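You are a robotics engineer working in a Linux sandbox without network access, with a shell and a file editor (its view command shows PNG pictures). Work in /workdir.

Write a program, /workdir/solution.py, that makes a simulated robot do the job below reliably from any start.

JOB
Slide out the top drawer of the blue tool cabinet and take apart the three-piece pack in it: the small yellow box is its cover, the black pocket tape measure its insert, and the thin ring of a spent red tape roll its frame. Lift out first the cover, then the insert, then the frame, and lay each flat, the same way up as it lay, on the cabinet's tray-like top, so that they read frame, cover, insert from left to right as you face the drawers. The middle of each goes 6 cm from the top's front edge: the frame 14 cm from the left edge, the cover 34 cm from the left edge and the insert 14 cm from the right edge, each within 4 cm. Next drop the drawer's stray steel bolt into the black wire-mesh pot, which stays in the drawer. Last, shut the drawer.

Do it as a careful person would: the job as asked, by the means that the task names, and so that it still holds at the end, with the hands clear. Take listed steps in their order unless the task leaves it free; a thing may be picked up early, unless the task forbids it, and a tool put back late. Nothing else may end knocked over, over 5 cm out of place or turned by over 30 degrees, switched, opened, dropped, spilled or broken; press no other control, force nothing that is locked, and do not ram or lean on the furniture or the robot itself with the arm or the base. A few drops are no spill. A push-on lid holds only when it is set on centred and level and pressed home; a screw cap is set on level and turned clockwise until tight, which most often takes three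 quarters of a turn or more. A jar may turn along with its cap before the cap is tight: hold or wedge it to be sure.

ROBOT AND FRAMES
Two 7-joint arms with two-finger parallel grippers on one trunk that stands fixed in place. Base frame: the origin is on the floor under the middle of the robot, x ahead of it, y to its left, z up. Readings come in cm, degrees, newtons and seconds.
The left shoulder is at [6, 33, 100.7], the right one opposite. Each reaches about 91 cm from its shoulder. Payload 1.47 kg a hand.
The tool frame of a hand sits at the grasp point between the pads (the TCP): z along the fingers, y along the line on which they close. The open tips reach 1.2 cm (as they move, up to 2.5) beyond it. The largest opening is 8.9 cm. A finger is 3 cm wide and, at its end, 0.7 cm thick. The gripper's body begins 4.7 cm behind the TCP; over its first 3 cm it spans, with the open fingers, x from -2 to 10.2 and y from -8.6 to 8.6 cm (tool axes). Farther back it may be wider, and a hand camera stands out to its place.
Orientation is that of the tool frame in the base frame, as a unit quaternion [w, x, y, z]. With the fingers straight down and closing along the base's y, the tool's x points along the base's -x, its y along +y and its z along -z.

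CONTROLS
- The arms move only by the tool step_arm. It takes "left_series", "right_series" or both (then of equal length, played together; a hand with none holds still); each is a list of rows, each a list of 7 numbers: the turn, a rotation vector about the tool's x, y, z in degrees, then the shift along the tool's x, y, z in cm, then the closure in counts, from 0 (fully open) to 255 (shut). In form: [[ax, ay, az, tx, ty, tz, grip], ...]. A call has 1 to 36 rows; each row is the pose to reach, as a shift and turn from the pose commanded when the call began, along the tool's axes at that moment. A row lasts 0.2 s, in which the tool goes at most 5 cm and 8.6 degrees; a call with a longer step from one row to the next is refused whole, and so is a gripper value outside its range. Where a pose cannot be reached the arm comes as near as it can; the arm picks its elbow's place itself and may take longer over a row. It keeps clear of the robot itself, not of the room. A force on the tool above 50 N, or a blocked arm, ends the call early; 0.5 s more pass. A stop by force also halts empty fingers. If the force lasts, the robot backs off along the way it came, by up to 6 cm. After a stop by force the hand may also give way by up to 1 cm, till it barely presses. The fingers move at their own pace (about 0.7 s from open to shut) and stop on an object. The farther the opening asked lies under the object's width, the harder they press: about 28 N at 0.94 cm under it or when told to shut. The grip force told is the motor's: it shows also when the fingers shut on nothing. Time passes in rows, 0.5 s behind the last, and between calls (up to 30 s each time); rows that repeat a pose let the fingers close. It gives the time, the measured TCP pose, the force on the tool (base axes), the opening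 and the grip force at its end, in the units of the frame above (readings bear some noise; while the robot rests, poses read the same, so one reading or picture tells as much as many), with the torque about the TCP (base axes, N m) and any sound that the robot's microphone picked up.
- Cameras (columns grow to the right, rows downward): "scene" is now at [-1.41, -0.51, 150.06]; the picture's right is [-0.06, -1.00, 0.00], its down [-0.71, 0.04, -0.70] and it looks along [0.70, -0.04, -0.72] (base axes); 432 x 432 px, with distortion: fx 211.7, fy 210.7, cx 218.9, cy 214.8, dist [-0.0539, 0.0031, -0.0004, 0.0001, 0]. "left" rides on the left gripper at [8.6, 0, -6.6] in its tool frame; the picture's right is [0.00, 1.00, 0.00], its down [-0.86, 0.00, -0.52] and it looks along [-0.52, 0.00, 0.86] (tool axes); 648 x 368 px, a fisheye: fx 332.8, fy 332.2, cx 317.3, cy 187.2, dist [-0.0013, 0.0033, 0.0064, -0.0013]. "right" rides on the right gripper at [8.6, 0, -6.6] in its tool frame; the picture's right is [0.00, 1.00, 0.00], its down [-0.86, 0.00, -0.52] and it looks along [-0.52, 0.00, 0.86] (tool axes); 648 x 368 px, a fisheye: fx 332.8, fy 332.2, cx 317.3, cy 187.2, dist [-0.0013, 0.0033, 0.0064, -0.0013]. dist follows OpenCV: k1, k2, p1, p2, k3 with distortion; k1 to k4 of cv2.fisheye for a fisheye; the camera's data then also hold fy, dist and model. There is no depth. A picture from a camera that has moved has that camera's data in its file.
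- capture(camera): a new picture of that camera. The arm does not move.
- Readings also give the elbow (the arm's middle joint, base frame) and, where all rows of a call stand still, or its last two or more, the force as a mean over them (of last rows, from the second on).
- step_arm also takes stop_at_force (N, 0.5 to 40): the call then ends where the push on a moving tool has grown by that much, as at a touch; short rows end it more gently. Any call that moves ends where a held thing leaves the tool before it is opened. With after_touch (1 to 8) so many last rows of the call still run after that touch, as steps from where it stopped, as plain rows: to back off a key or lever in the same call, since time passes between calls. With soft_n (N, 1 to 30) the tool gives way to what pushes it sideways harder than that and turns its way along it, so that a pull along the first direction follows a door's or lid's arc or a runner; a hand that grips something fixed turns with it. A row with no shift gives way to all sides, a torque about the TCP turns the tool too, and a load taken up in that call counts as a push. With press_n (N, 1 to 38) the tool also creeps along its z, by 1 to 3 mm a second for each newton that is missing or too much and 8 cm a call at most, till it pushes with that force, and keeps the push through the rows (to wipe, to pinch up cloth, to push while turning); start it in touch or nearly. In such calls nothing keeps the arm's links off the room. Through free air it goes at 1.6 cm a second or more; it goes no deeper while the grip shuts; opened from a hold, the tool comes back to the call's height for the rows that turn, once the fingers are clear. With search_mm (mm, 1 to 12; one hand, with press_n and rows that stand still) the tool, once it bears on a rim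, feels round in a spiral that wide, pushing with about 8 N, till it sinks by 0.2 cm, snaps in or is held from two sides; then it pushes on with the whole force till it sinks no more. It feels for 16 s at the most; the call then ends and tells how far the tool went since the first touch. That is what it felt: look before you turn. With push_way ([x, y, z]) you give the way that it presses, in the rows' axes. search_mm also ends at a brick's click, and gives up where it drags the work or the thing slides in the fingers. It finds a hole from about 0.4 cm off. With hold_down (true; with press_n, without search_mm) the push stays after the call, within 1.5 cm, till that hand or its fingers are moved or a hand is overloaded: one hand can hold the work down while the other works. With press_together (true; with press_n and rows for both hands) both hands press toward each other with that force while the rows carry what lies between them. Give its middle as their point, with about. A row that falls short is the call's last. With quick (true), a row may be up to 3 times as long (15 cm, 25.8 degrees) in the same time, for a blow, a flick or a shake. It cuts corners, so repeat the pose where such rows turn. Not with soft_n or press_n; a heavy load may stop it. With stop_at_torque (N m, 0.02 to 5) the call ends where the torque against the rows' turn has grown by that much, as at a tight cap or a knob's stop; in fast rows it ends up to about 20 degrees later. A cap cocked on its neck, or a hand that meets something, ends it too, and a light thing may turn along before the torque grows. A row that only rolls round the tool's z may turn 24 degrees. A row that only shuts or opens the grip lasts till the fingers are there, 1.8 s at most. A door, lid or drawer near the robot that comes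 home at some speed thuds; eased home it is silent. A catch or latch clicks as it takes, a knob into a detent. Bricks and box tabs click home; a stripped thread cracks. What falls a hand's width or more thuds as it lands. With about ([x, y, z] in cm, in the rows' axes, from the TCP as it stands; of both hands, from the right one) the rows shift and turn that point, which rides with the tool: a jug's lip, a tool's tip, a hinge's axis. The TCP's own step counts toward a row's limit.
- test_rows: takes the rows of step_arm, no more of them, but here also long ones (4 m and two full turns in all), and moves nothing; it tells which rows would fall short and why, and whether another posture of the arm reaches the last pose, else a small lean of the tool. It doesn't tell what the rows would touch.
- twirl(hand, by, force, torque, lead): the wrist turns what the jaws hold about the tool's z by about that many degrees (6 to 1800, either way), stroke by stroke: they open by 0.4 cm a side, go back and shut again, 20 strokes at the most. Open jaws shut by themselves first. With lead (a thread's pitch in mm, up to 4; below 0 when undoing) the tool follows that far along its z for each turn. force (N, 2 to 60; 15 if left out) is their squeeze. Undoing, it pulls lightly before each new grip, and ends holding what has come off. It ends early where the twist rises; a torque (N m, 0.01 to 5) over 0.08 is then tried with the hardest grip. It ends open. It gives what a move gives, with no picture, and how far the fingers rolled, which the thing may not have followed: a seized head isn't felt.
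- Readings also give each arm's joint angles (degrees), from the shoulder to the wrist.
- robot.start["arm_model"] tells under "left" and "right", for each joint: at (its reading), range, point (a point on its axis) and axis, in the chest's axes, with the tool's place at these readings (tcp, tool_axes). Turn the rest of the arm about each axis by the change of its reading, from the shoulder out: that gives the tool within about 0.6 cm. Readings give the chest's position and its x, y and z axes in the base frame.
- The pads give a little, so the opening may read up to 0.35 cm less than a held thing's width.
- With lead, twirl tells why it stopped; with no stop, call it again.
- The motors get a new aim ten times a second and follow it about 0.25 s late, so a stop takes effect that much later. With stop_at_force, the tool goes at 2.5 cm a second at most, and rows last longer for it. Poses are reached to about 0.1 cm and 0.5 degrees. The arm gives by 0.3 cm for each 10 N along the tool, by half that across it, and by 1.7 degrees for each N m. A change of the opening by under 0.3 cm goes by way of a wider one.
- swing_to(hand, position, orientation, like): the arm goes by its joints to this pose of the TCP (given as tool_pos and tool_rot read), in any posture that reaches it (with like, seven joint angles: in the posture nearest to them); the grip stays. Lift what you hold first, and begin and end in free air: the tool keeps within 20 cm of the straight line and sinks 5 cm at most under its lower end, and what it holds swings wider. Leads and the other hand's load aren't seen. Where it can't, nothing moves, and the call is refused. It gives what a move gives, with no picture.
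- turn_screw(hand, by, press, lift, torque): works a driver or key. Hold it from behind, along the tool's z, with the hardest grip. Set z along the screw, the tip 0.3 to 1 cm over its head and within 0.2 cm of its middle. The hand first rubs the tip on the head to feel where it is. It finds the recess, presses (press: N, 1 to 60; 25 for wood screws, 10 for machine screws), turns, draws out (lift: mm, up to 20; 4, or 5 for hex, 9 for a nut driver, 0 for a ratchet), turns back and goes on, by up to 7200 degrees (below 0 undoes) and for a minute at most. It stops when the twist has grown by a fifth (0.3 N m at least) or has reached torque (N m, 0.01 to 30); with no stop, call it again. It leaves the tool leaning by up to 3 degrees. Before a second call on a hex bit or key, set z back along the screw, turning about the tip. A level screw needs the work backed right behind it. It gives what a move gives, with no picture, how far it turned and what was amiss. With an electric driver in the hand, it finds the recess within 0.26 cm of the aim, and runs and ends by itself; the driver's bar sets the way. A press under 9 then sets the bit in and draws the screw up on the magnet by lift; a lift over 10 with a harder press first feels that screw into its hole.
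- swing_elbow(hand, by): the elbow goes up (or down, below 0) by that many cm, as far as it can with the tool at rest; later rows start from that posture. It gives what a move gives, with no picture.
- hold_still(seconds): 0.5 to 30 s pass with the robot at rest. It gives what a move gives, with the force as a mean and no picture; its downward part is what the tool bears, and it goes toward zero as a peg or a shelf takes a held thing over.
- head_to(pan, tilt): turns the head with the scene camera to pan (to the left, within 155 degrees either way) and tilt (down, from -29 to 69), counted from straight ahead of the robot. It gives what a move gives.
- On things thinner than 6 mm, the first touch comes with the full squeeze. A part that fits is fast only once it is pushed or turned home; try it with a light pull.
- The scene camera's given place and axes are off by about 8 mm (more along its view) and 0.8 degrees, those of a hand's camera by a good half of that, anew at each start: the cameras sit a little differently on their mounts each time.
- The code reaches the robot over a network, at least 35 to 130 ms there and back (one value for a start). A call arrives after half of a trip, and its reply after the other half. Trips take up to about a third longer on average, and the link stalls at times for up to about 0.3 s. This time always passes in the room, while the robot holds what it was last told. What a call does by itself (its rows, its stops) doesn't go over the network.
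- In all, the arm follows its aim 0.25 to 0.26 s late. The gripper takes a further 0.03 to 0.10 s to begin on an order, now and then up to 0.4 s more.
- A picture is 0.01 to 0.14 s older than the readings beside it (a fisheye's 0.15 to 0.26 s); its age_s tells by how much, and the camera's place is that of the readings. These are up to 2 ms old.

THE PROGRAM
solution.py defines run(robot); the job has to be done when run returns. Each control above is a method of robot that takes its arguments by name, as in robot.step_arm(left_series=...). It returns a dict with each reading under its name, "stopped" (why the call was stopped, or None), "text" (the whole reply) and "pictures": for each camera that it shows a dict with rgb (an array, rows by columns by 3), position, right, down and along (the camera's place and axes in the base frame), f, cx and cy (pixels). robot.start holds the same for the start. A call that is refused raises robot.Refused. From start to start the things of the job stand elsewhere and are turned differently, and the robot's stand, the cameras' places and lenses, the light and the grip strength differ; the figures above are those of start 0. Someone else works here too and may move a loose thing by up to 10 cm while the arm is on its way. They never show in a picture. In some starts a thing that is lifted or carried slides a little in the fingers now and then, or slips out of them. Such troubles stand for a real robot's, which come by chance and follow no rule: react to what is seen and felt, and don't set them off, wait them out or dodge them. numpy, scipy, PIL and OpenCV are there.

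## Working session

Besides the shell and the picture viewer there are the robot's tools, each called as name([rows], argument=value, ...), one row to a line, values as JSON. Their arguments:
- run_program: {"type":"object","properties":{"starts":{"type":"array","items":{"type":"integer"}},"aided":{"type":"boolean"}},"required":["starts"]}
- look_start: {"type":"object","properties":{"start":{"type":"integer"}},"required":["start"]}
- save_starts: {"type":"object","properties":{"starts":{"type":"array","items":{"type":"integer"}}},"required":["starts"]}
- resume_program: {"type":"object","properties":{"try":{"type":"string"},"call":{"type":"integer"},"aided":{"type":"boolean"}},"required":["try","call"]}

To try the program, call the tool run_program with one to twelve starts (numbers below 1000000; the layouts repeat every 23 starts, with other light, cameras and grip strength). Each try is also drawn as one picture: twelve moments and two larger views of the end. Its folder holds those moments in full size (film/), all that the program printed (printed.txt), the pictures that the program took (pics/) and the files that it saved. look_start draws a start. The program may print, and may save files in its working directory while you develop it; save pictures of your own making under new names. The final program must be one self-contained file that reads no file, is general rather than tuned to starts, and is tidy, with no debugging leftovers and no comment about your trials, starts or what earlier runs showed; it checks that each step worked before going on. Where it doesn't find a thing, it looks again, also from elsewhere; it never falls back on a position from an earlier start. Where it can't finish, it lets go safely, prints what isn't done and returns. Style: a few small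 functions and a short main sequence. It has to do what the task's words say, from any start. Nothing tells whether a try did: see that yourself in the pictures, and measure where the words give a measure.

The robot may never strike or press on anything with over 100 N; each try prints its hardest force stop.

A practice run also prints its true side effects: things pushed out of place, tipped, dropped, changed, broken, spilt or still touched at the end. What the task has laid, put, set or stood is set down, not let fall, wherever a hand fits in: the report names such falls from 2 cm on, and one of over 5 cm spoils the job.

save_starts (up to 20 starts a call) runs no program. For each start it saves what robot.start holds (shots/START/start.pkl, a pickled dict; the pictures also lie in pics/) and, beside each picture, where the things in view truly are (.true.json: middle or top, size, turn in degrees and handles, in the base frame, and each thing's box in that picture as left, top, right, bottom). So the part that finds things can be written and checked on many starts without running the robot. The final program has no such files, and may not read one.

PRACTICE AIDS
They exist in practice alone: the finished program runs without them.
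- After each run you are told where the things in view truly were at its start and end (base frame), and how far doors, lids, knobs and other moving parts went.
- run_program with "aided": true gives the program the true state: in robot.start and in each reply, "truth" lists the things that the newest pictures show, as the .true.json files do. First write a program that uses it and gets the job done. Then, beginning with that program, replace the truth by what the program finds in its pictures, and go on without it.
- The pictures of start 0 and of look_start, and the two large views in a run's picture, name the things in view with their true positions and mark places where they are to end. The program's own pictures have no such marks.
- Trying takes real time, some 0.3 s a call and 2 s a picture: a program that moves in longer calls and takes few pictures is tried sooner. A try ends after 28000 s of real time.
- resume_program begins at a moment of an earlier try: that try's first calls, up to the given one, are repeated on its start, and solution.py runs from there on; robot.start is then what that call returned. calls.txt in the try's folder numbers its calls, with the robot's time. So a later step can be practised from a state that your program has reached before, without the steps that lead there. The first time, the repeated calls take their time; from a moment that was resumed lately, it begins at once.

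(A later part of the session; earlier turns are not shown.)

```bash
cd /workdir && cat dev/mk.sh && wc -l src/*.py && cat src/a_head.py src/b_see.py
```

```text
#!/bin/sh
cd /workdir/src; cat a_head.py b_see.py c_arm.py d_plan.py e_job.py > ../solution.py
[ "$1" = final ] || cat ../dev/harness.py >> ../solution.py
python -m py_compile ../solution.py
  161 src/a_head.py
  134 src/b_see.py
  201 src/c_arm.py
  144 src/d_plan.py
  326 src/e_job.py
  966 total
"""Unpack the tool cabinet's top drawer: lay out the pack, drop the bolt in the pot, shut the drawer.

Lengths are in cm, angles in degrees. The work is done in the cabinet's frame: its origin is on the
floor under the middle of the top's front edge, x points into the cabinet, y to the left and z up.
A place is [x, y, z of the foot, yaw]. A hand pose is [x, y, z, yaw, pitch, roll]: at zero angles
the fingers point down and close along y, with the camera on the far side.
"""
from collections import namedtuple
from dataclasses import dataclass, replace
from itertools import product

import cv2
import numpy as np
from scipy.ndimage import map_coordinates
from scipy.spatial.transform import Rotation

# The cabinet: its top with the raised rim, and the top drawer.
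TOP_DEPTH, TOP_WIDTH, RIM_WIDTH = 46.0, 68.0, 1.2
TRAY_Z, RIM_Z, RAIL_Z = 96.0, 97.0, 93.1
FLOOR_Z, WALL_Z, PANEL_Z, HANDLE_Z = 81.9, 90.3, 93.0, 91.6
DRAWER_WIDTH, DRAWER_TRAVEL, PANEL_THICKNESS, HANDLE_DEPTH = 60.0, 37.5, 2.0, 3.3
PACK_Z = FLOOR_Z + 2.6  # the cover rests at this height, on the insert

# The middle of each piece goes this far from the front edge, and to this y.
FROM_FRONT = 6.0
GOAL_Y = {"cover": TOP_WIDTH / 2 - 34, "insert": 14 - TOP_WIDTH / 2, "frame": TOP_WIDTH / 2 - 14}

# The robot.
WIDE_OPEN = 8.89
SAFE_Z = 103.5  # at this height a hand and its load clear the cabinet and all on it
WRIST_REACH = 62.5
DRAWER_SPOT = (0, -12)  # the arm nearer to this spot works the drawer and takes the bolt
TOP_VIEW = (-22, 0, 120, 0, 50, 0)  # a hand pose that shows the front of the top
LENS = np.array([8.66, 0, -6.68])
LENS_AXES = np.array([[0, 1, 0], [-0.8557, 0, -0.5175], [-0.5175, 0, 0.8557]])
FINGER_EDGES = [  # the outline of an open finger as its hand's camera sees it, in tool axes
    ((-1.5, 4.47, -1.2), (-1.5, 4.47, 0.9)), ((-1.3, 4.43, 1.1), (1.2, 4.43, 1.1)),
    ((1.5, 4.64, 1.09), (1.5, 5.09, 1.09)), ((1.5, 5.17, 1.1), (1.5, 5.17, -0.4)),
    ((1.5, 5.28, -0.7), (1.5, 5.28, -2.4))]


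class Setback(Exception):
    """A step did not work."""


# ---------------------------------------------------------------- shapes

def spin(yaw):
    return Rotation.from_euler("z", yaw, degrees=True).as_matrix()


def attitude(pose):
    return Rotation.from_euler("ZYX", [pose[3], -pose[4], pose[5] + 180], degrees=True).as_matrix()


def wrap(angle, period=360):
    return (angle + period / 2) % period - period / 2


def around(place, reach):
    """The x and y ranges of a square area."""
    return [(middle - reach, middle + reach) for middle in place[:2]]


def outline_distance(x, y, yaw, length, width, corner, offset=0.0):
    """Signed distance from a turned rectangle with rounded corners, negative inside."""
    cos, sin = np.cos(np.radians(yaw)), np.sin(np.radians(yaw))
    a = np.abs(cos * x + sin * y - offset) - length / 2 + corner
    b = np.abs(cos * y - sin * x) - width / 2 + corner
    return np.hypot(np.maximum(a, 0), np.maximum(b, 0)) + np.minimum(np.maximum(a, b), 0) - corner


@dataclass(frozen=True)
class Mark:
    """A level outline on a thing, within which a tint is stronger than around it."""
    tint: str
    height: float
    outline: tuple  # length, width, corner radius and, optionally, offset along the length
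    weight: float = 1.0
    edge: float = 0.5  # the width of the strips compared on either side
    line: float = 0.0  # if set, the mark is only a line of this width along the outline


@dataclass(frozen=True)
class Grip:
    """How a thing is held."""
    opening: float  # of the fingers, on the way down
    width: float  # of the thing, between the pads
    tips: float  # the fingertips' height over its foot
    slack: float = 0.0  # how far along it the pads may be from its middle


@dataclass
class Thing:
    """An upright prism, and how it is recognised and held."""
    size: tuple  # length, width, height
    corner: float = 0.0
    marks: tuple = ()
    least_score: float = 0.0
    yaws: range = range(1)
    grip: Grip = None
    supports: tuple = (FLOOR_Z,)  # the heights at which it may lie
    headed: bool = False  # whether its yaw points to a head
    place: np.ndarray = None

    def adopt(self, posture, place):
        vars(self).update(vars(posture), place=place)

    def distance(self, points):
        x, y, z = (points - self.place[:3]).T
        aside = outline_distance(x, y, self.place[3], *self.size[:2], self.corner)
        above = np.maximum(z - self.size[2], -z)
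        outside = np.hypot(np.maximum(aside, 0), np.maximum(above, 0))
        return outside + np.minimum(np.maximum(aside, above), 0)

    def corners(self, margin=0.0):
        """Points round the foot and the top, this far outside the thing."""
        angles = np.radians(np.arange(15, 360, 30))
        outward = np.c_[np.cos(angles), np.sin(angles)]
        ring = np.sign(outward) * (np.divide(self.size[:2], 2) - self.corner) + outward * (self.corner + margin)
        return self.place[:3] + np.array([[*xy, z] for xy in ring for z in (0, self.size[2])]) @ spin(self.place[3]).T


def block(xs, ys, zs):
    return Thing((np.ptp(xs), np.ptp(ys), np.ptp(zs)), place=np.array([np.mean(xs), np.mean(ys), min(zs), 0]))


def catalogue():
    """The loose things, in the order in which they are looked for, each in the postures that it may have."""
    box, ring, hoop = (8.5, 6, 0.4), (8.05, 8.05, 4.02), (7.8, 7.8, 3.9)
    cover = Mark("yellow", 2.8, box), Mark("yellow", 0.2, box, 0.5)
    insert = Mark("red", 2.6, (1.7, 1.7, 0.85, 1.05), 0.5), Mark("olive", 2.1, (5.8, 4.6, 1.0), 0.5)
    frame = Mark("red", 2, ring, line=0.5), Mark("red", 0.2, ring, 0.5, line=0.5)
    marker = Mark("white", 1, (7.5, 1.9, 0.2), edge=1),
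    pot = Mark("wiry", 9.7, hoop, line=0.3), Mark("wiry", 0.3, hoop, line=0.3)
    bolt = Mark("shiny", 0.8, (5.1, 1.1, 0.2, -0.35), 0.8, 0.6), Mark("shiny", 1.4, (1, 1.7, 0.4, 2.55), 0.25, 0.6)
    bolt_on_end = Mark("shiny", 5.7, (1.1, 1.1, 0.55), 0.6, 1), Mark("shiny", 0.6, (1.7, 1.7, 0.85), 0.4, 1)
    in_or_out = FLOOR_Z, TRAY_Z
    return {
        "cover": [Thing((8.5, 6, 3), 0.4, cover, 0.5, range(0, 180, 10), Grip(8.8, 6, 0.6, 2), (*in_or_out, PACK_Z))],
        "insert": [Thing((5.8, 4.6, 2.6), 1.0, insert, 0.38, range(0, 360, 10), Grip(5.22, 4.6, 1.25), in_or_out)],
        "frame": [Thing((8.5, 8.5, 2), 4.25, frame, 0.3, grip=Grip(3.5, 0.7, 0.5), supports=in_or_out)],
        "marker": [Thing((17.5, 2, 1.9), 0.5, marker, 0.5, range(0, 180, 10))],
        "pot": [Thing((8, 8, 9.8), 4.0, pot, 0.4)],
        "bolt": [Thing((5.8, 2, 1.7), 0.3, bolt, 0.53, range(0, 360, 10), Grip(3, 1.1, 0.1, 1.4), headed=True),
                 Thing((2, 2, 5.8), 1.0, bolt_on_end, 0.62, grip=Grip(4.5, 1.1, 3))],
    }


def cabinet_top():
    """The dark mat within the blue rim."""
    mat = (TOP_DEPTH - 2 * RIM_WIDTH, TOP_WIDTH - 2 * RIM_WIDTH, 0)
    marks = Mark("blue", 0.5, mat, -1, edge=1.5), Mark("dark", 0.5, mat, 0.5, edge=3)
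    return Thing((TOP_DEPTH, TOP_WIDTH, 1), 0, marks, 0.2, range(-72, 73, 3))


def glint():
    """Any part of the bolt, whether it lies, leans or stands."""
    return Thing((1.2, 1.2, 1), 0.6, (Mark("shiny", 1, (1.2, 1.2, 0.6), edge=1.2),), 0.62)


# ---------------------------------------------------------------- seeing

def project(lens, position, axes, points):
    """The pixels at which a camera sees the points."""
    x, y, z = np.moveaxis((points - position) @ axes.T, -1, 0)
    radius, k = np.hypot(x, y) + 1e-9, lens["dist"]
    if lens["model"] == "fisheye":
        angle = np.minimum(np.arctan2(radius, z), 1.5)
        bent = angle * np.polyval([k[3], k[2], k[1], k[0], 1], angle ** 2)
    else:
        slope = np.minimum(radius / np.maximum(z, 1e-3), 2.5)
        bent = slope * np.polyval([k[4], k[1], k[0], 1], slope ** 2)
    return np.stack([lens["f"] * x * bent / radius + lens["cx"], lens["fy"] * y * bent / radius + lens["cy"]], -1)


def lens_error(picture):
    """How far a hand camera is off its given place, in its own axes, judged by the open fingertips."""
    light = np.log(cv2.GaussianBlur(picture["rgb"].max(2).astype(np.float32), (0, 0), 0.8) + 10)
    edges = [np.linspace(a, b, max(5, int(4 * np.linalg.norm(np.subtract(a, b))) + 2)) for a, b in FINGER_EDGES]
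    points, onward = np.vstack([e[1:-1] for e in edges]), np.vstack([e[2:] for e in edges])

    def contrast(shifts, side):
        here, there = (project(picture, LENS, LENS_AXES, p * [1, side, 1]) for p in (points, onward))
        across = 1.5 * side * (there - here)[:, ::-1] * [1, -1] / np.linalg.norm(there - here, axis=1)[:, None]
        pixels = project(picture, LENS + shifts[:, None], LENS_AXES, points * [1, side, 1])
        outer, inner = (map_coordinates(light, (pixels + step).T[::-1], order=1, mode="nearest")
                        for step in (across, -across))
        return np.tanh((outer - inner) / 0.4).mean(0)

    best = np.zeros(3)
    for span, count in ((1.3, 19), (0.2, 9), (0.05, 7)):
        shifts = best + np.array(list(product(np.linspace(-span, span, count), repeat=3)))
        best = shifts[np.argmax(contrast(shifts, 1) + contrast(shifts, -1))]
    return LENS_AXES @ best


def tints(rgb):
    """For each tint that marks something, how strongly every pixel shows it, from 0 to 1."""
    r, g, b = cv2.split(cv2.GaussianBlur(rgb.astype(np.float32), (0, 0), 0.6))
    light = np.log((r + g + b) / 3 + 8)
    surround = np.log(cv2.medianBlur(rgb.mean(2).astype(np.uint8), 51).astype(np.float32) + 8)
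    typical = np.median(light)
    strengths = {
        "yellow": ((np.minimum(r, g) - b) / (g + 20) - 0.12) / 0.2,
        "red": ((r - np.maximum(g, b)) / (r + 15) - 0.14) / 0.14,
        "olive": ((g - (r + b) / 2) / (g + 10) + 0.1) / 0.25,
        "blue": ((b - r) / (b + 10) - 0.05) / 0.25 - np.maximum(g - b, 0) / 5,
        "light": light / 6,
        "dark": (90 - np.max([r, g, b], 0)) / 40,
        "white": (np.log(np.min([r, g, b], 0) + 8) - typical - 0.4) / 0.4,
        "shiny": (light - surround - 0.05) / 0.4,
        "wiry": cv2.morphologyEx(light, cv2.MORPH_TOPHAT, np.ones((9, 9))) / 0.2,
    }
    return {name: np.clip(strength, 0, 1) for name, strength in strengths.items()}


class View:
    """A picture, with its camera's place in the cabinet's frame."""

    def __init__(self, picture, origin, heading, error=(0, 0, 0)):
        axes = np.array([picture["right"], picture["down"], picture["along"]])
        self.lens, self.tints = picture, tints(picture["rgb"])
        self.position = (picture["position"] + np.dot(error, axes) - origin) @ spin(heading)
        self.axes = axes @ spin(heading)
        self.hidden = np.zeros(picture["rgb"].shape[:2], np.uint8)

    def pixels(self, points):
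        return project(self.lens, self.position, self.axes, points).astype(np.float32)

    def hide(self, points):
        """Disregard the part of the picture that these points span."""
        cv2.fillConvexPoly(self.hidden, cv2.convexHull(self.pixels(points).astype(np.int32)), 1)

    def from_above(self, tint, xs, ys, z):
        """A tint resampled on a level plane, with its usual value wherever it cannot be seen."""
        image = np.where(self.hidden, np.float32("nan"), self.tints[tint])
        pixels = self.pixels(np.stack(np.meshgrid(xs, ys, [z], indexing="ij"), -1)[:, :, 0])
        plan = cv2.remap(image, pixels, None, cv2.INTER_LINEAR, borderValue=np.nan)
        if z < RAIL_Z:  # the cabinet's top covers the back of the drawer
            x, _, height = self.position
            plan[xs > min(x - x * (height - z) / max(height - edge, 0.01) for edge in (RAIL_Z, RIM_Z)) - 0.5] = np.nan
        return np.nan_to_num(plan, nan=np.median(self.tints[tint]))


def stencil(mark, yaw, grid):
    """Weights that give the mean just inside a mark less the mean just outside it."""
    distance = outline_distance(grid[:, None], grid, yaw, *mark.outline)
    if mark.line:
        distance = np.abs(distance) - mark.line / 2
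    inner, outer = (np.clip((mark.edge / 2 - np.abs(distance - middle)) / (grid[1] - grid[0]) + 0.5, 0, 1)
                    for middle in (-mark.edge / 2, mark.edge / 2))
    return (mark.weight * (inner / inner.sum() - outer / outer.sum())).astype(np.float32)


def best_fit(view, thing, area, z, yaws, step):
    """The score and place of the best match for a thing whose middle lies within the area."""
    margin = int((np.hypot(*thing.marks[0].outline[:2]).clip(thing.size[1] + 3) / 2 + thing.marks[0].edge) / step)
    xs, ys = (low + step * np.arange(-margin, int((high - low) / step) + margin + 1) for low, high in area)
    plans = [view.from_above(mark.tint, xs, ys, z + mark.height) for mark in thing.marks]
    grid = step * np.arange(-margin, margin + 1)
    fits = []
    for yaw in yaws:
        scores = sum(cv2.matchTemplate(plan, stencil(mark, yaw, grid), cv2.TM_CCORR)
                     for plan, mark in zip(plans, thing.marks))
        i, j = np.unravel_index(scores.argmax(), scores.shape)
        fits.append((scores[i, j], np.array([xs[i + margin], ys[j + margin], z, yaw])))
    return max(fits, key=lambda fit: fit[0])


def is_reversed(view, place):
    """Whether a bolt's head, where the brightness changes most along its length, is at its other end."""
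    patch = np.array([[[x, y, 0.9] for y in np.linspace(-1.1, 1.1, 12)] for x in np.linspace(1.5, 2.6, 7)])
    ends = (view.pixels(place[:3] + patch @ spin(place[3] + turn).T) for turn in (0, 180))
    strips = (cv2.remap(view.tints["light"], end, None, cv2.INTER_LINEAR, None, cv2.BORDER_REPLICATE) for end in ends)
    this_end, other_end = (np.abs(np.diff(strip, axis=0)).mean() for strip in strips)
    return other_end > 1.4 * this_end


def locate(view, thing, levels, step=0.15):
    """The thing's place on one of the levels, each an area and a height; None if it is not seen."""
    fits = []
    for area, z in levels:
        score, (x, y, _, yaw) = best_fit(view, thing, area, z, thing.yaws, step)
        if score > 0.6 * thing.least_score:
            yaws = yaw + thing.yaws.step * np.linspace(-0.7, 0.7, 11) if len(thing.yaws) > 1 else [yaw]
            fits.append(best_fit(view, thing, around((x, y), 4 * step), z, yaws, step / 3))
    score, place = max(fits, key=lambda fit: fit[0], default=(0, None))
    if score < thing.least_score:
        return None
    if thing.headed and is_reversed(view, place):
        place[3] += 180
    return place
```

```bash
cd /workdir && cat src/c_arm.py src/d_plan.py
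```

```text
# ---------------------------------------------------------------- moving

def tip_length(gap):
    """How far beyond the TCP the fingertips reach at this opening."""
    return np.sqrt(5.5 ** 2 - (gap / 2 - 0.9) ** 2) - 3


def hand_parts(gap):
    """The hand as boxes in tool axes, each a list of its x, y and z ranges."""
    pad, tip = gap / 2, tip_length(gap)
    finger = [[(-1.5, 1.5), (pad, pad + 0.7), (tip - 1.1, tip)],
              [(-1.5, 1.5), (pad, pad + 1.2), (tip - 4.5, tip - 1.1)],
              [(-1.2, 1.2), (pad, pad + 2.4), (tip - 5.6, tip - 4)],
              [(-1, 1), (2, 5.3 + 0.4 * gap), (-9, -3.7 - 0.3 * gap)]]
    body = [[(-2.8, 2.8), (-5.3, 5.3), (-10, -4.7)], [(-3.7, 3.7), (-5, 5), (-20, -10)],
            [(-6, -3.5), (-2.5, 2.5), (-12.4, -8.6)], [(-10, 10), (-10, 10), (-24, -24)]]
    camera = [[(7.2, 10.6), (-1.4, 1.4), (-10.3, -6.6)], [(3.7, 7.2), (-1, 1), (-13, -9.5)]]
    return finger + [[x, (-y[1], -y[0]), z] for x, y, z in finger] + body + camera


def fill(parts):
    """Points throughout the boxes."""
    return np.array([point for part in parts
                     for point in product(*(np.linspace(a, b, min(7, 2 + int((b - a) / 1.2))) for a, b in part))])


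def carried(points, pose):
    return pose[:3] + points @ attitude(pose).T


def raised(pose, by=None):
    """The pose lifted by so much, or else to the safe height."""
    return pose + np.array([0, 0, max(0, SAFE_Z - pose[2]) if by is None else by, 0, 0, 0])


class Arm:
    """One arm and its hand, driven in the cabinet's frame."""

    def __init__(self, site, side):
        self.site, self.robot, self.side = site, site.robot, side
        self.sign = 1 if side == "right" else -1
        self.readings, self.opening, self.parked = site.robot.start, WIDE_OPEN, False
        self.way_out = None  # the pose through which the hand leaves a tight spot
        self.misses = []  # the poses at which it has failed to grip
        self.lens_error = lens_error(site.robot.start["pictures"][side])

    @property
    def shoulder(self):
        return self.site.local([6, -33 * self.sign, 100.7])

    @property
    def gap(self):
        return self.readings[self.side + "_finger_gap"]

    @property
    def pose(self):
        position = self.site.local(self.readings[self.side + "_tool_pos"])
        turn = Rotation.from_quat(np.roll(self.readings[self.side + "_tool_rot"], -1))
        yaw, pitch, roll = turn.as_euler("ZYX", degrees=True)
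        return self.unwound([*position, yaw - self.site.heading, -pitch, wrap(roll - 180)])

    def bearing(self, point):
        return np.degrees(np.arctan2(point[1] - self.shoulder[1], point[0] - self.shoulder[0]))

    def unwound(self, pose):
        """The pose with its yaw within half a turn of the arm's own direction, as the wrist joint needs it."""
        return np.array([*pose[:3], self.bearing(pose) + wrap(pose[3] - self.bearing(pose)), *pose[4:]], float)

    def within_reach(self, pose):
        """A quick estimate, from the wrist's distance to the shoulder and the turn of the last joint."""
        along = attitude(pose)[:, 2]
        flange = pose[:3] - 24.7 * along - self.shoulder
        aside = np.linalg.norm(np.cross(flange, along))
        return np.hypot(aside - 7.6, flange @ along) < WRIST_REACH and abs(pose[3] - self.bearing(pose)) < 140

    def rows(self, poses):
        here = self.pose
        back, closure = attitude(here).T, round(255 * (1 - self.opening / WIDE_OPEN))
        rows = [[*Rotation.from_matrix(back @ attitude(p)).as_rotvec(degrees=True), *back @ (p[:3] - here[:3]), closure]
                for p in poses]
        return {self.side + "_series": np.array(rows).tolist()}

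    def can_follow(self, path):
        """Whether the arm's own controller expects to get through these poses."""
        stops = [self.pose, *path]
        poses = [p for a, b in zip(stops, stops[1:]) for p in np.linspace(a, b, 4)[1:]]
        return "fall short" not in self.robot.test_rows(**self.rows(poses))["text"]

    def move(self, goal, pace=3.0, **limits):
        """Ease straight to the pose. With limits on the force, tell whether a touch ended the move."""
        goal, start = np.array(goal, float), self.pose
        count = int(max(np.linalg.norm(goal[:3] - start[:3]) / pace, np.abs(goal[3:] - start[3:]).sum() / 5)) + 2
        if count > 32:
            return self.move((start + goal) / 2, pace, **limits) or self.move(goal, pace, **limits)
        shares = (1 - np.cos(np.pi * np.minimum(np.arange(1, count + 3) / count, 1))) / 2
        self.readings = self.robot.step_arm(**self.rows(start + np.outer(shares, goal - start)), **limits)
        stopped, miss = self.readings["stopped"], np.abs(self.pose - goal)
        if stopped and "as much as was asked" in stopped:
            return True
        if stopped or miss[:3].max() > 1.2 or miss[3:].max() > 5:
            raise Setback(f"the {self.side} hand did not get through: {stopped or 'out of reach'}")
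        return False

    def shift(self, x=0.0, y=0.0, z=0.0, **options):
        return self.move(self.pose + [x, y, z, 0, 0, 0], **options)

    def grip(self, opening):
        """Ask the fingers for this opening, and tell the one that they reach."""
        self.opening = min(opening, WIDE_OPEN)
        self.readings = self.robot.step_arm(**self.rows([self.pose] * 4))
        return self.gap

    def rise(self):
        way_out, self.way_out = self.way_out, None
        if way_out is not None:
            self.move(way_out, pace=1)
        if self.pose[2] < SAFE_Z - 0.5:
            self.move(raised(self.pose), pace=2)

    def travel(self, goal):
        """Go up, across at a safe height, and down to the pose."""
        self.rise()
        self.move(raised(goal))
        if goal[2] < SAFE_Z:
            self.move(goal, pace=1.5)

    def swing(self, pose, like=None):
        """Go by the joints to the pose, by default with the elbow up and the wrist unwound."""
        bearing, turn = self.bearing(pose), spin(self.site.heading)
        like = like or [0, 10, 0, 100, 0, 70, self.sign * wrap(bearing - pose[3])]
        self.readings = self.robot.swing_to(
            hand=self.side, position=(self.site.origin + turn @ pose[:3]).tolist(),
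            orientation=np.roll(Rotation.from_matrix(turn @ attitude(pose)).as_quat(), 1).tolist(),
            like=np.add(like, [self.sign * (bearing + self.site.heading), 0, 0, 0, 0, 0, 0]).tolist())
        self.parked = False
        if self.readings["stopped"]:
            raise Setback(f"the {self.side} arm was stopped: {self.readings['stopped']}")

    def park(self):
        """Go up and aside, out of the other arm's and the head camera's way."""
        if not self.parked:
            self.rise()
            self.swing(np.array([*self.site.local([28, -44 * self.sign, 128]), -self.site.heading, 20, 0]))
            self.parked = True

    def view(self):
        """A new picture from the hand's camera, without the fingers."""
        picture = self.robot.capture(camera=self.side)["pictures"][self.side]
        view = View(picture, self.site.origin, self.site.heading, self.lens_error)
        for part in hand_parts(self.gap)[:8]:
            view.hide(carried(np.array(list(product(*np.add(part, [-0.15, 0.15])))), self.pose))
        return view


class Site:
    """The robot, and what is known about the cabinet and the things."""

    def __init__(self, robot):
        self.robot, self.things = robot, {name: postures[0] for name, postures in catalogue().items()}
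        self.origin, self.heading, self.pulled_out = np.zeros(3), 0.0, 0.0
        self.arms = [Arm(self, "right"), Arm(self, "left")]

    def local(self, point):
        return (point - self.origin) @ spin(self.heading)

    def centre_on(self, top):
        """Move the frame to the middle of the front edge of the top, found at this place."""
        self.origin = self.origin + spin(self.heading) @ (top[:3] * [1, 1, 0] - spin(top[3]) @ [TOP_DEPTH / 2, 0, 0])
        self.heading += top[3]

    def arm_for(self, x, y):
        """The arm nearer to this spot, brought out once the other one is parked."""
        near, far = sorted(self.arms, key=lambda arm: np.hypot(*(arm.shoulder[:2] - [x, y])))
        far.park()
        if near.parked:
            near.swing(np.array(TOP_VIEW))
        return near

    @property
    def panel_x(self):
        """Where the inner face of the drawer's front is."""
        return PANEL_THICKNESS - self.pulled_out

    def levels(self, thing):
        """Where the thing's middle may be: areas of the drawer and of the top, each with a height."""
        inset = thing.size[1] / 2 - 0.6
        drawer = ((min(self.panel_x + inset, 5), 5), (inset - DRAWER_WIDTH / 2, DRAWER_WIDTH / 2 - inset))
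        top = ((RIM_WIDTH, TOP_DEPTH / 2), (inset - TOP_WIDTH / 2, TOP_WIDTH / 2 - inset))
        insert = self.things["insert"].place
        areas = {FLOOR_Z: drawer, PACK_Z: drawer if insert is None else around(insert, 4), TRAY_Z: top}
        return [(areas[z], z) for z in thing.supports]

    def obstacles(self, *ignored):
        half, front = DRAWER_WIDTH / 2, -self.pulled_out - HANDLE_DEPTH
        fixed = [block((front, self.panel_x), (-35, 35), (0, PANEL_Z)),
                 block((0, RIM_WIDTH), (-35, 35), (RAIL_Z, RIM_Z)),
                 block((0, TOP_DEPTH), (-35, 35), (RAIL_Z, TRAY_Z - 1)),
                 *(block((front, TOP_DEPTH), (side * half, side * 35), (0, WALL_Z)) for side in (1, -1))]
        return fixed + [thing for name, thing in self.things.items() if name not in ignored and thing.place is not None]


# ---------------------------------------------------------------- planning

# How the pads sit on a thing: their yaw, its skew from square, and their offsets from the thing's middle.
Hold = namedtuple("Hold", "yaw skew along across")


@dataclass
class Plan:
    """Poses for the hand, from above the thing down to it, and on to where it is let go."""
    cost: float
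    opening: float
    path: list
    firm: bool = True  # whether the grip is good enough for carrying


def clearance(points, path, obstacles):
    """The least room that points riding on the hand have along the path, or a first value under zero."""
    room = np.inf
    for a, b in zip(path[::-1], path[-2::-1]):
        for pose in np.linspace(a, b, 4 + int(np.hypot(*(b - a)[:2]) / 4)):
            if pose[2] < SAFE_Z and room > 0:
                there = carried(points, pose)
                room = min(room, *(obstacle.distance(there).min() for obstacle in obstacles))
    return room


def choose(arm, plans, obstacles, load=()):
    """Of plans that come in rising order of cost, the best that is in reach and leaves room."""
    best, least, hands = None, np.inf, {}
    for plan in plans:
        if plan.cost >= least:
            break
        if all(map(arm.within_reach, plan.path)):
            if plan.opening not in hands:
                hands[plan.opening] = np.array([*fill(hand_parts(plan.opening)), *load])
            room = clearance(hands[plan.opening], plan.path, obstacles)
            misses = sum(all(np.abs(pose - miss) < [3, 3, 2, 10, 5, 5]) for pose in plan.path for miss in arm.misses)
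            cost = plan.cost + 30 * max(0, 1.5 - room) + 40 * misses
            if room > 0.2 and cost < least and arm.can_follow([raised(arm.pose), *plan.path]):
                best, least = plan, cost
    if best is None:
        raise Setback("the hand finds no clear way")
    return best


def holds(name, thing):
    """The ring is pinched by its wall, the others across their width, the small ones also askew or end to end."""
    if thing.size[0] == thing.size[1]:
        radius = (thing.size[1] - thing.grip.width) / 2 + 0.15 if name == "frame" else 0
        return [Hold(yaw, 0, 0, across) for yaw in range(-180, 180, 15) for across in np.unique([-radius, radius])]
    skews = (0,) if name == "cover" else (*range(-45, 46, 15), 90)
    offsets = np.unique(thing.grip.slack * np.linspace(-1, 1, 5))
    return [Hold(wrap(thing.place[3] + half_turn + skew), skew, along, 0)
            for half_turn, skew, along in product((0, 180), skews, offsets)]


def pinch(arm, thing, hold, pitch, roll=0):
    """The opening and the pose that close the pads on a hold, with the fingertips never too low."""
    grip, (yaw, skew, along, across) = thing.grip, hold
    opening = min(grip.opening + 5 * abs(np.sin(np.radians(skew))), WIDE_OPEN)
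    width = thing.size[0] if skew == 90 else grip.width
    turn = attitude([0, 0, 0, yaw, pitch, roll])
    tips = np.array([[x, side * (gap / 2 + 0.7), tip_length(gap)]
                     for gap in np.linspace(opening, width, 3) for x in (-1.5, 1.5) for side in (-1, 1)])
    low_side = 1.5 * np.sin(np.radians(pitch))
    x, y, _ = thing.place[:3] + spin(yaw) @ [along + low_side, across, 0] - turn @ [0, 0, tip_length(width)]
    return opening, arm.unwound([x, y, thing.place[2] + grip.tips - (tips @ turn[2]).min(), yaw, pitch, roll])


def pinch_plans(arm, name, extra_cost=0):
    """Ways to pinch a thing in the drawer. All but a square grip on the bolt only serve to shift it."""
    thing, options = arm.site.things[name], []
    for hold, pitch, roll in product(holds(name, thing), range(-60, 61, 10), range(-16, 17, 8)):
        yaw, skew, along, _ = hold
        firm = name == "bolt" and abs(skew) <= 15 and abs(pitch) <= 10 and abs(along) < 1 and roll == 0
        cost = np.abs([skew, pitch, roll, along]) @ [0.4, 1, 3, 15] + 30 * (not firm) + 60 * bool(skew and roll)
        head_rises = firm and abs(wrap(yaw - thing.place[3])) < 90  # if the hand has to be tilted over the pot
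        options.append((cost + 12 * head_rises, firm, hold, pitch, roll))
    for cost, firm, *details in sorted(options):
        opening, grasp = pinch(arm, thing, *details)
        hover = grasp - [*(8 * attitude(grasp)[:, 2]), 0, 0, 0]
        yield Plan(extra_cost + cost, opening, [raised(hover), hover, grasp], firm)


def shift_plans(site, name, pinched):
    """Ways to bring a pinched thing to a more open spot in the drawer: along the floor, or else over the top."""
    thing, (above, hover, grasp) = site.things[name], pinched.path
    (xs, ys), _ = site.levels(thing)[0]
    spots = np.array(list(product(np.arange(*xs, 2), np.arange(*ys, 2), [FLOOR_Z])))
    room = np.min([other.distance(spots + [0, 0, z]) for other in site.obstacles(name) for z in (1, 12)], 0)
    shifts = spots[:, :2] - thing.place[:2]
    costs = np.linalg.norm(shifts, axis=1) - 4 * np.minimum(room, 10 + thing.size[1] / 2)
    for cost, high, i in sorted((cost + 15 * high, high, i) for i, cost in enumerate(costs) for high in (0, 1)):
        end = grasp + [*shifts[i], 0, 0, 0, 0]
        way = [hover, above, raised(end)] if high else [raised(grasp, 0.3), raised(end, 0.3)]
        yield Plan(cost, pinched.opening, [grasp, *way, end, raised(end)])


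def goal_place(name, thing, yaw):
    """Where a piece is laid: at its spot, but far enough in to lie clear of the rim."""
    overhang = -replace(thing, place=np.array([0, 0, 0, yaw])).corners()[:, 0].min()
    return np.array([max(FROM_FRONT, RIM_WIDTH + overhang + 1.7), GOAL_Y[name], TRAY_Z, yaw])


def piece_plans(arm, name):
    """Ways to lift a piece straight up and lay it down level; failing those, ways to pinch it."""
    piece = arm.site.things[name]
    in_drawer = piece.place[2] < RAIL_Z
    if not in_drawer or piece.corners()[:, 0].max() < -0.7:
        square = [hold for hold in holds(name, piece) if not hold.skew]
        options = [(np.abs([pitch, hold.yaw, end_yaw, hold.along]) @ [1, 0.1, 0.2, 10], hold, pitch, end_yaw)
                   for hold, pitch, end_yaw in product(square, range(0, 51, 5), range(-90, 91, 15))]
        for cost, hold, pitch, end_yaw in sorted(options):
            opening, grasp = pinch(arm, piece, hold, pitch)
            turn = end_yaw - hold.yaw
            position = goal_place(name, piece, piece.place[3] + turn)[:3] + spin(turn) @ (grasp[:3] - piece.place[:3])
            release = arm.unwound([*position, end_yaw, pitch, 0])
            path = [raised(grasp), raised(grasp, 8), grasp, raised(grasp), raised(release), release]
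            yield Plan(cost, opening, path)
    if in_drawer:
        yield from pinch_plans(arm, name, extra_cost=120)


def drop_plans(arm, load, head):
    """Ways to hold the bolt low over the pot's mouth and in front of the top.

    Its points and the way to its head are given in tool axes. A raised head would catch on the opening fingers.
    """
    pot, opening, options = arm.site.things["pot"], arm.site.things["bolt"].grip.opening, []
    for angles in product(range(-180, 180, 15), range(-45, 61, 15), range(-30, 31, 15)):
        turn = attitude([0, 0, 0, *angles])
        points = load @ turn.T
        spread = points - points.mean(0)
        back = max(0, pot.place[0] + spread[:, 0].max() + 0.6)
        span = np.hypot(spread[:, 0] - back, spread[:, 1]).max()
        position = pot.place[:3] + [-back, 0, pot.size[2] - spread[:, 2].min()] - points.mean(0)
        cost = 20 * span + 15 * back + 200 * max(0, turn[2] @ head - 0.2)
        cost += np.abs(np.subtract(angles, [arm.bearing(pot.place), 0, 0])) @ [0.05, 0.25, 0.5]
        options += [(cost + 4 * height, *position + [0, 0, height], *angles) for height in (1, 2, 4, 5, 6.5)]
    for cost, *pose in sorted(options):
        pose = arm.unwound(pose)
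        yield Plan(cost, opening, [raised(pose), pose])
```

```bash
cd /workdir && cat src/e_job.py
```

```text
# ---------------------------------------------------------------- finding

def survey(arm):
    """Take a picture, note where and how the things in it lie, and return their names."""
    view, seen = arm.view(), set()
    for name, thing in arm.site.things.items():
        for posture in catalogue()[name]:
            place = locate(view, posture, arm.site.levels(posture))
            if place is not None:
                thing.adopt(posture, place)
                seen.add(name)
                break
        if thing.place is not None:
            view.hide(thing.corners(0.4))
    return seen


def close_views(thing):
    """Poses that look down at where the thing was last seen, from in front of the top."""
    if thing.place is None:
        return []
    x, y, z = thing.place[:3]
    if z == TRAY_Z:
        return [[min(x - 16, -8), y, SAFE_Z + 6, 0, 45, 0]]
    return [[min(x, -6) - 4 - back, y, SAFE_Z + 2, 0, 28 + 2 * back + 2.3 * max(x, 0), 0] for back in (0, 5)]


def wide_views(arm):
    """Poses that between them show the whole drawer."""
    front, side = arm.site.panel_x, -arm.sign
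    return [[front + 13, 0, 112, 0, 28, 0], [front + 4, 12 * side, 112, 0, 28, 0], [-14, 18 * side, 108, 0, 30, 0],
            [front + 10, -10 * side, 108, -30 * side, 35, 0], [-20, 8 * side, SAFE_Z, 0, 55, 0]]


def tour(arm, poses):
    """Go to each of the poses that is in reach, pausing at each."""
    for pose in map(arm.unwound, poses):
        if arm.within_reach(pose) and arm.can_follow([raised(arm.pose), pose]):
            arm.travel(pose)
            yield


def look_for(arm, name):
    """Look from one pose after another, and tell whether the thing is seen."""
    thing = arm.site.things[name]
    poses, thing.place = close_views(thing)[:1] + wide_views(arm), None
    if any(name in survey(arm) for _ in tour(arm, poses)):
        return True
    arm.rise()
    arm.swing(np.array(TOP_VIEW))  # this also frees an arm that is too cramped to reach the other poses
    return name in survey(arm)


def find(arm, name):
    if not look_for(arm, name):
        raise Setback(f"the {name} is not to be seen")


def seen_near(arm, thing, place, within):
    """Look for one thing close to where it should be, and note it if it is there."""
    found = locate(arm.view(), thing, [(around(place, within), place[2])])
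    if found is not None:
        thing.place = found
    return found is not None


def find_cabinet(site):
    """Find the top roughly with the head's camera, then closely with a hand's."""
    robot, top = site.robot, cabinet_top()
    site.origin, site.heading = np.zeros(3), 0.0
    stand_clear(site)
    for pan in (None, 0, -45, 45):
        if pan is not None:
            robot.head_to(pan=pan, tilt=40)
        view = View(robot.capture(camera="scene")["pictures"]["scene"], site.origin, site.heading)
        rough = locate(view, top, [(((20, 130), (-100, 100)), TRAY_Z)], 0.75)
        if rough is not None:
            break
    else:
        raise Setback("the cabinet is not to be seen")
    site.centre_on(rough)
    area = around((TOP_DEPTH / 2, 0), 10)
    fine = locate(site.arm_for(*DRAWER_SPOT).view(), replace(top, yaws=range(-8, 9)), [(area, TRAY_Z)], 0.3)
    if fine is None:
        raise Setback("the cabinet's top is not where it seemed to be")
    site.centre_on(fine)


# ---------------------------------------------------------------- the drawer

def pull_handle(site):
    """Take the handle with the hand level, and draw the drawer out far enough to reach behind its front."""
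    arm = site.arm_for(*DRAWER_SPOT)
    travel = max(20, -arm.shoulder[0] - 40)
    handle = np.array([-HANDLE_DEPTH - site.pulled_out, arm.shoulder[1] + 38 * arm.sign, HANDLE_Z,
                       90 * arm.sign, 0, -90 * arm.sign])
    arm.swing(handle + [-10, 0, 13, 0, 0, 0], like=[12, 10, 0, 130, -115, 72, 52])
    arm.opening = 5.8
    arm.move(handle - [6, 0, 0, 0, 0, 0], pace=1.5)
    try:
        if arm.move(handle, pace=0.5, stop_at_force=8) or not 1.5 < arm.grip(0) < 3.2:
            raise Setback("the hand missed the handle")
        try:
            arm.shift(x=site.pulled_out - travel, pace=1, soft_n=6)
        finally:
            site.pulled_out = -HANDLE_DEPTH - arm.pose[0]
    finally:
        arm.grip(5.8)
        arm.shift(x=-4, pace=1.5)
        arm.shift(z=18)


def draw_out(site):
    """Hook the shut fingers behind the drawer's front, and draw it to its stop or to just short of the shoulder."""
    arm = site.arm_for(*DRAWER_SPOT)
    travel = min(DRAWER_TRAVEL + 1.5, -arm.shoulder[0] - HANDLE_DEPTH - 7.7)
    hook = np.array([site.panel_x + 3, arm.shoulder[1] + 34 * arm.sign, PANEL_Z + 1.3, 0, 0, 0])
    arm.swing(raised(hook, 12))
    arm.opening = 0
    arm.move(raised(hook, 3), pace=1.5)
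    if arm.move(hook, pace=0.5, stop_at_force=6):
        raise Setback("the fingers met something behind the drawer's front")
    arm.move([PANEL_THICKNESS + 1.5 - travel, *hook[1:]], pace=0.6, stop_at_force=12)
    site.pulled_out = PANEL_THICKNESS + 1.5 - arm.pose[0]
    arm.shift(x=1, z=0.5)
    if site.pulled_out < min(travel, DRAWER_TRAVEL) - 2:
        raise Setback("the drawer sticks")


def shut_drawer(site):
    """Push the handle with the shut fingers until the drawer is home."""
    arm = site.arm_for(*DRAWER_SPOT)
    y, z, ahead = arm.shoulder[1] + 36 * arm.sign, HANDLE_Z + 1.6, np.array([1, 0, 0, 0, 0, 0])
    start = np.array([-site.pulled_out - HANDLE_DEPTH - 3.5, y, z, 0, 0, 0])
    home = np.array([-HANDLE_DEPTH - 2.4, y, z, 0, 25, 0])
    arm.opening = 0
    arm.travel(raised(start, 4))
    if arm.move(start, pace=0.5, stop_at_force=6):
        raise Setback("the fingers met something in front of the drawer")
    if not arm.move(home - 2 * ahead, pace=1.2, stop_at_force=20):
        arm.move(home + 1.5 * ahead, pace=0.2, stop_at_force=10)
    site.pulled_out = max(0, home[0] - arm.pose[0])
    arm.shift(x=-3, pace=1)
    if site.pulled_out > 1:
        raise Setback("the drawer does not shut")


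# ---------------------------------------------------------------- the pieces and the bolt

def feel_down(arm, grasp):
    """Go gently to the grasp pose, and tell whether the fingers got there."""
    arm.move(grasp, pace=0.25, stop_at_force=4)
    return np.linalg.norm(arm.pose[:3] - grasp[:3]) < 0.45


def check_grip(arm, name):
    if arm.gap < arm.site.things[name].grip.width - 0.5:
        raise Setback(f"the hand does not hold the {name}")


def close_on(arm, name, plan):
    """Go down from over a thing and shut the fingers on it."""
    _, hover, grasp = plan.path[:3]
    width = arm.site.things[name].grip.width
    if arm.move(grasp + (hover - grasp) * 0.35, pace=0.5, stop_at_force=4):
        raise Setback(f"the hand met something on the way to the {name}")
    if not feel_down(arm, grasp):
        arm.grip((plan.opening + width) / 2)
        if not feel_down(arm, grasp):
            raise Setback(f"the fingers do not get down beside the {name}")
    if name == "bolt" and grasp[5]:  # with the hand rolled, the upper finger would pass over it
        arm.grip(width + 0.8)
        arm.shift(z=-1, pace=0.1, stop_at_force=3)
    arm.grip(0)
    check_grip(arm, name)


def close_in(arm, name, plans):
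    """Bring the hand over a thing, check its place from there, and plan anew for that place."""
    site, thing = arm.site, arm.site.things[name]
    ignored = (name, "frame") if name == "insert" else (name,)
    arm.travel(choose(arm, plans(arm, name), site.obstacles(*ignored)).path[1])
    if not seen_near(arm, thing, thing.place, 2):
        expected = thing.place
        find(arm, name)
        if np.linalg.norm(thing.place[:3] - expected[:3]) > 1.5:
            raise Setback(f"the {name} has been moved")
    return choose(arm, plans(arm, name), site.obstacles(*ignored))


def shift_clear(arm, name, pinched):
    """Bring a pinched thing to just over an open spot on the drawer's floor."""
    grasp, *way, _, _ = choose(arm, shift_plans(arm.site, name, pinched), arm.site.obstacles(name)).path
    arm.way_out = None
    for pose in way:
        if arm.move(pose, pace=0.6, stop_at_force=8):
            break
    arm.site.things[name].place[:2] += (arm.pose - grasp)[:2]


def take(arm, name, plans):
    """Grip a thing and lift it. Returns the plan that was followed."""
    plan = close_in(arm, name, plans)
    above, hover, grasp = plan.path[:3]
    if np.abs(arm.pose - hover).max() > 8:
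        arm.travel(above)
    arm.opening = plan.opening
    arm.move(hover, pace=1.5)
    arm.way_out = hover
    arm.misses.append(grasp)
    close_on(arm, name, plan)
    arm.misses.pop()
    if not plan.firm:
        shift_clear(arm, name, plan)
        raise Setback(f"the {name} had to be shifted into the open first")
    arm.rise()
    return plan


def is_laid(site, name):
    piece = site.things[name]
    return (piece.place[2] == TRAY_Z and np.hypot(*(piece.place[:2] - [FROM_FRONT, GOAL_Y[name]])) < 3
            and piece.corners()[:, 0].min() > RIM_WIDTH - 0.2)


def lay_out(site, name):
    """Unless a piece lies at its spot on the top, move it there, set it down by touch and look at it."""
    piece, spot = site.things[name], [FROM_FRONT, GOAL_Y[name], TRAY_Z]
    arm = site.arm_for(*spot[:2])
    find(arm, name)
    if is_laid(site, name):
        return
    above, release = take(arm, name, piece_plans).path[-2:]
    arm.move(above, pace=2)
    check_grip(arm, name)
    arm.move(raised(release, -1), pace=0.25, stop_at_force=3)
    arm.grip(max(arm.gap + 2, piece.grip.opening))
    arm.move(raised(release, 9), pace=1)
    arm.grip(WIDE_OPEN)
    if not (seen_near(arm, piece, spot, 5) and is_laid(site, name)):
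        raise Setback(f"the {name} does not lie at its spot")


def check_pieces(site):
    """Look over the top, and see to any piece that does not seem to lie at its spot."""
    arm = site.arm_for(*DRAWER_SPOT)
    seen = [name for _ in tour(arm, [TOP_VIEW]) for name in survey(arm)]
    for name in GOAL_Y:
        if not (name in seen and is_laid(site, name)):
            lay_out(site, name)


def bolt_in_pot(arm):
    pot = arm.site.things["pot"]
    find(arm, "pot")
    return any(seen_near(arm, glint(), pot.place, 2.4) for _ in tour(arm, close_views(pot)))


def carry_bolt(arm):
    """Take the bolt, look at the pot once more, and let go just over it."""
    bolt = arm.site.things["bolt"]
    grasp = take(arm, "bolt", pinch_plans).path[-1]
    bolt.place[3] += wrap(grasp[3] - bolt.place[3], 180)  # the pads have set it square
    load, head = (bolt.corners() - grasp[:3]) @ attitude(grasp), spin(bolt.place[3])[:, 0] @ attitude(grasp)
    find(arm, "pot")
    above, drop = choose(arm, drop_plans(arm, load, head), arm.site.obstacles("bolt"), load).path
    arm.travel(above)
    arm.move(drop, pace=0.5, stop_at_force=4)
    check_grip(arm, "bolt")
    arm.grip(bolt.grip.opening)
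    arm.rise()
    arm.opening, bolt.place = WIDE_OPEN, None


def drop_bolt(site):
    """Bring the bolt from the drawer's floor into the pot, and see that it is there."""
    arm = site.arm_for(*DRAWER_SPOT)
    find(arm, "pot")
    if look_for(arm, "bolt"):
        carry_bolt(arm)
    if not bolt_in_pot(arm):
        raise Setback("the bolt is not in the pot")


# ---------------------------------------------------------------- the job

def stand_clear(site):
    for arm in site.arms:
        arm.park()


def recover(site):
    """Get the hands free and up, setting down by touch what one still holds."""
    for arm in site.arms:
        if arm.opening == 0 and arm.gap > 0.3:
            if arm.way_out is None:
                arm.move([*arm.pose[:2], FLOOR_Z, *arm.pose[3:]], pace=0.4, stop_at_force=3)
            arm.grip(arm.gap + 1.5)
        arm.rise()
        arm.opening = WIDE_OPEN


def persist(site, step, *details):
    """Try a step until it works, twelve times at most, and tell whether it did."""
    for _ in range(12):
        try:
            try:
                step(site, *details)
            finally:
                recover(site)
            return True
        except (Setback, site.robot.Refused) as trouble:
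            print("Setback:", trouble)
    return False


def run(robot):
    site = Site(robot)
    steps = [("find the cabinet", find_cabinet), ("pull the handle", pull_handle), ("draw the drawer out", draw_out),
             *((f"lay out the {name}", lay_out, name) for name in ("cover", "insert", "frame")),
             ("drop the bolt into the pot", drop_bolt), ("check the pieces", check_pieces),
             ("shut the drawer", shut_drawer), ("check the pieces once more", check_pieces),
             ("take the hands clear", stand_clear)]
    while steps and persist(site, *steps[0][1:]):
        steps.pop(0)
    print("Not done: " + "; ".join(step[0] for step in steps) if steps else "The job is done.")
```

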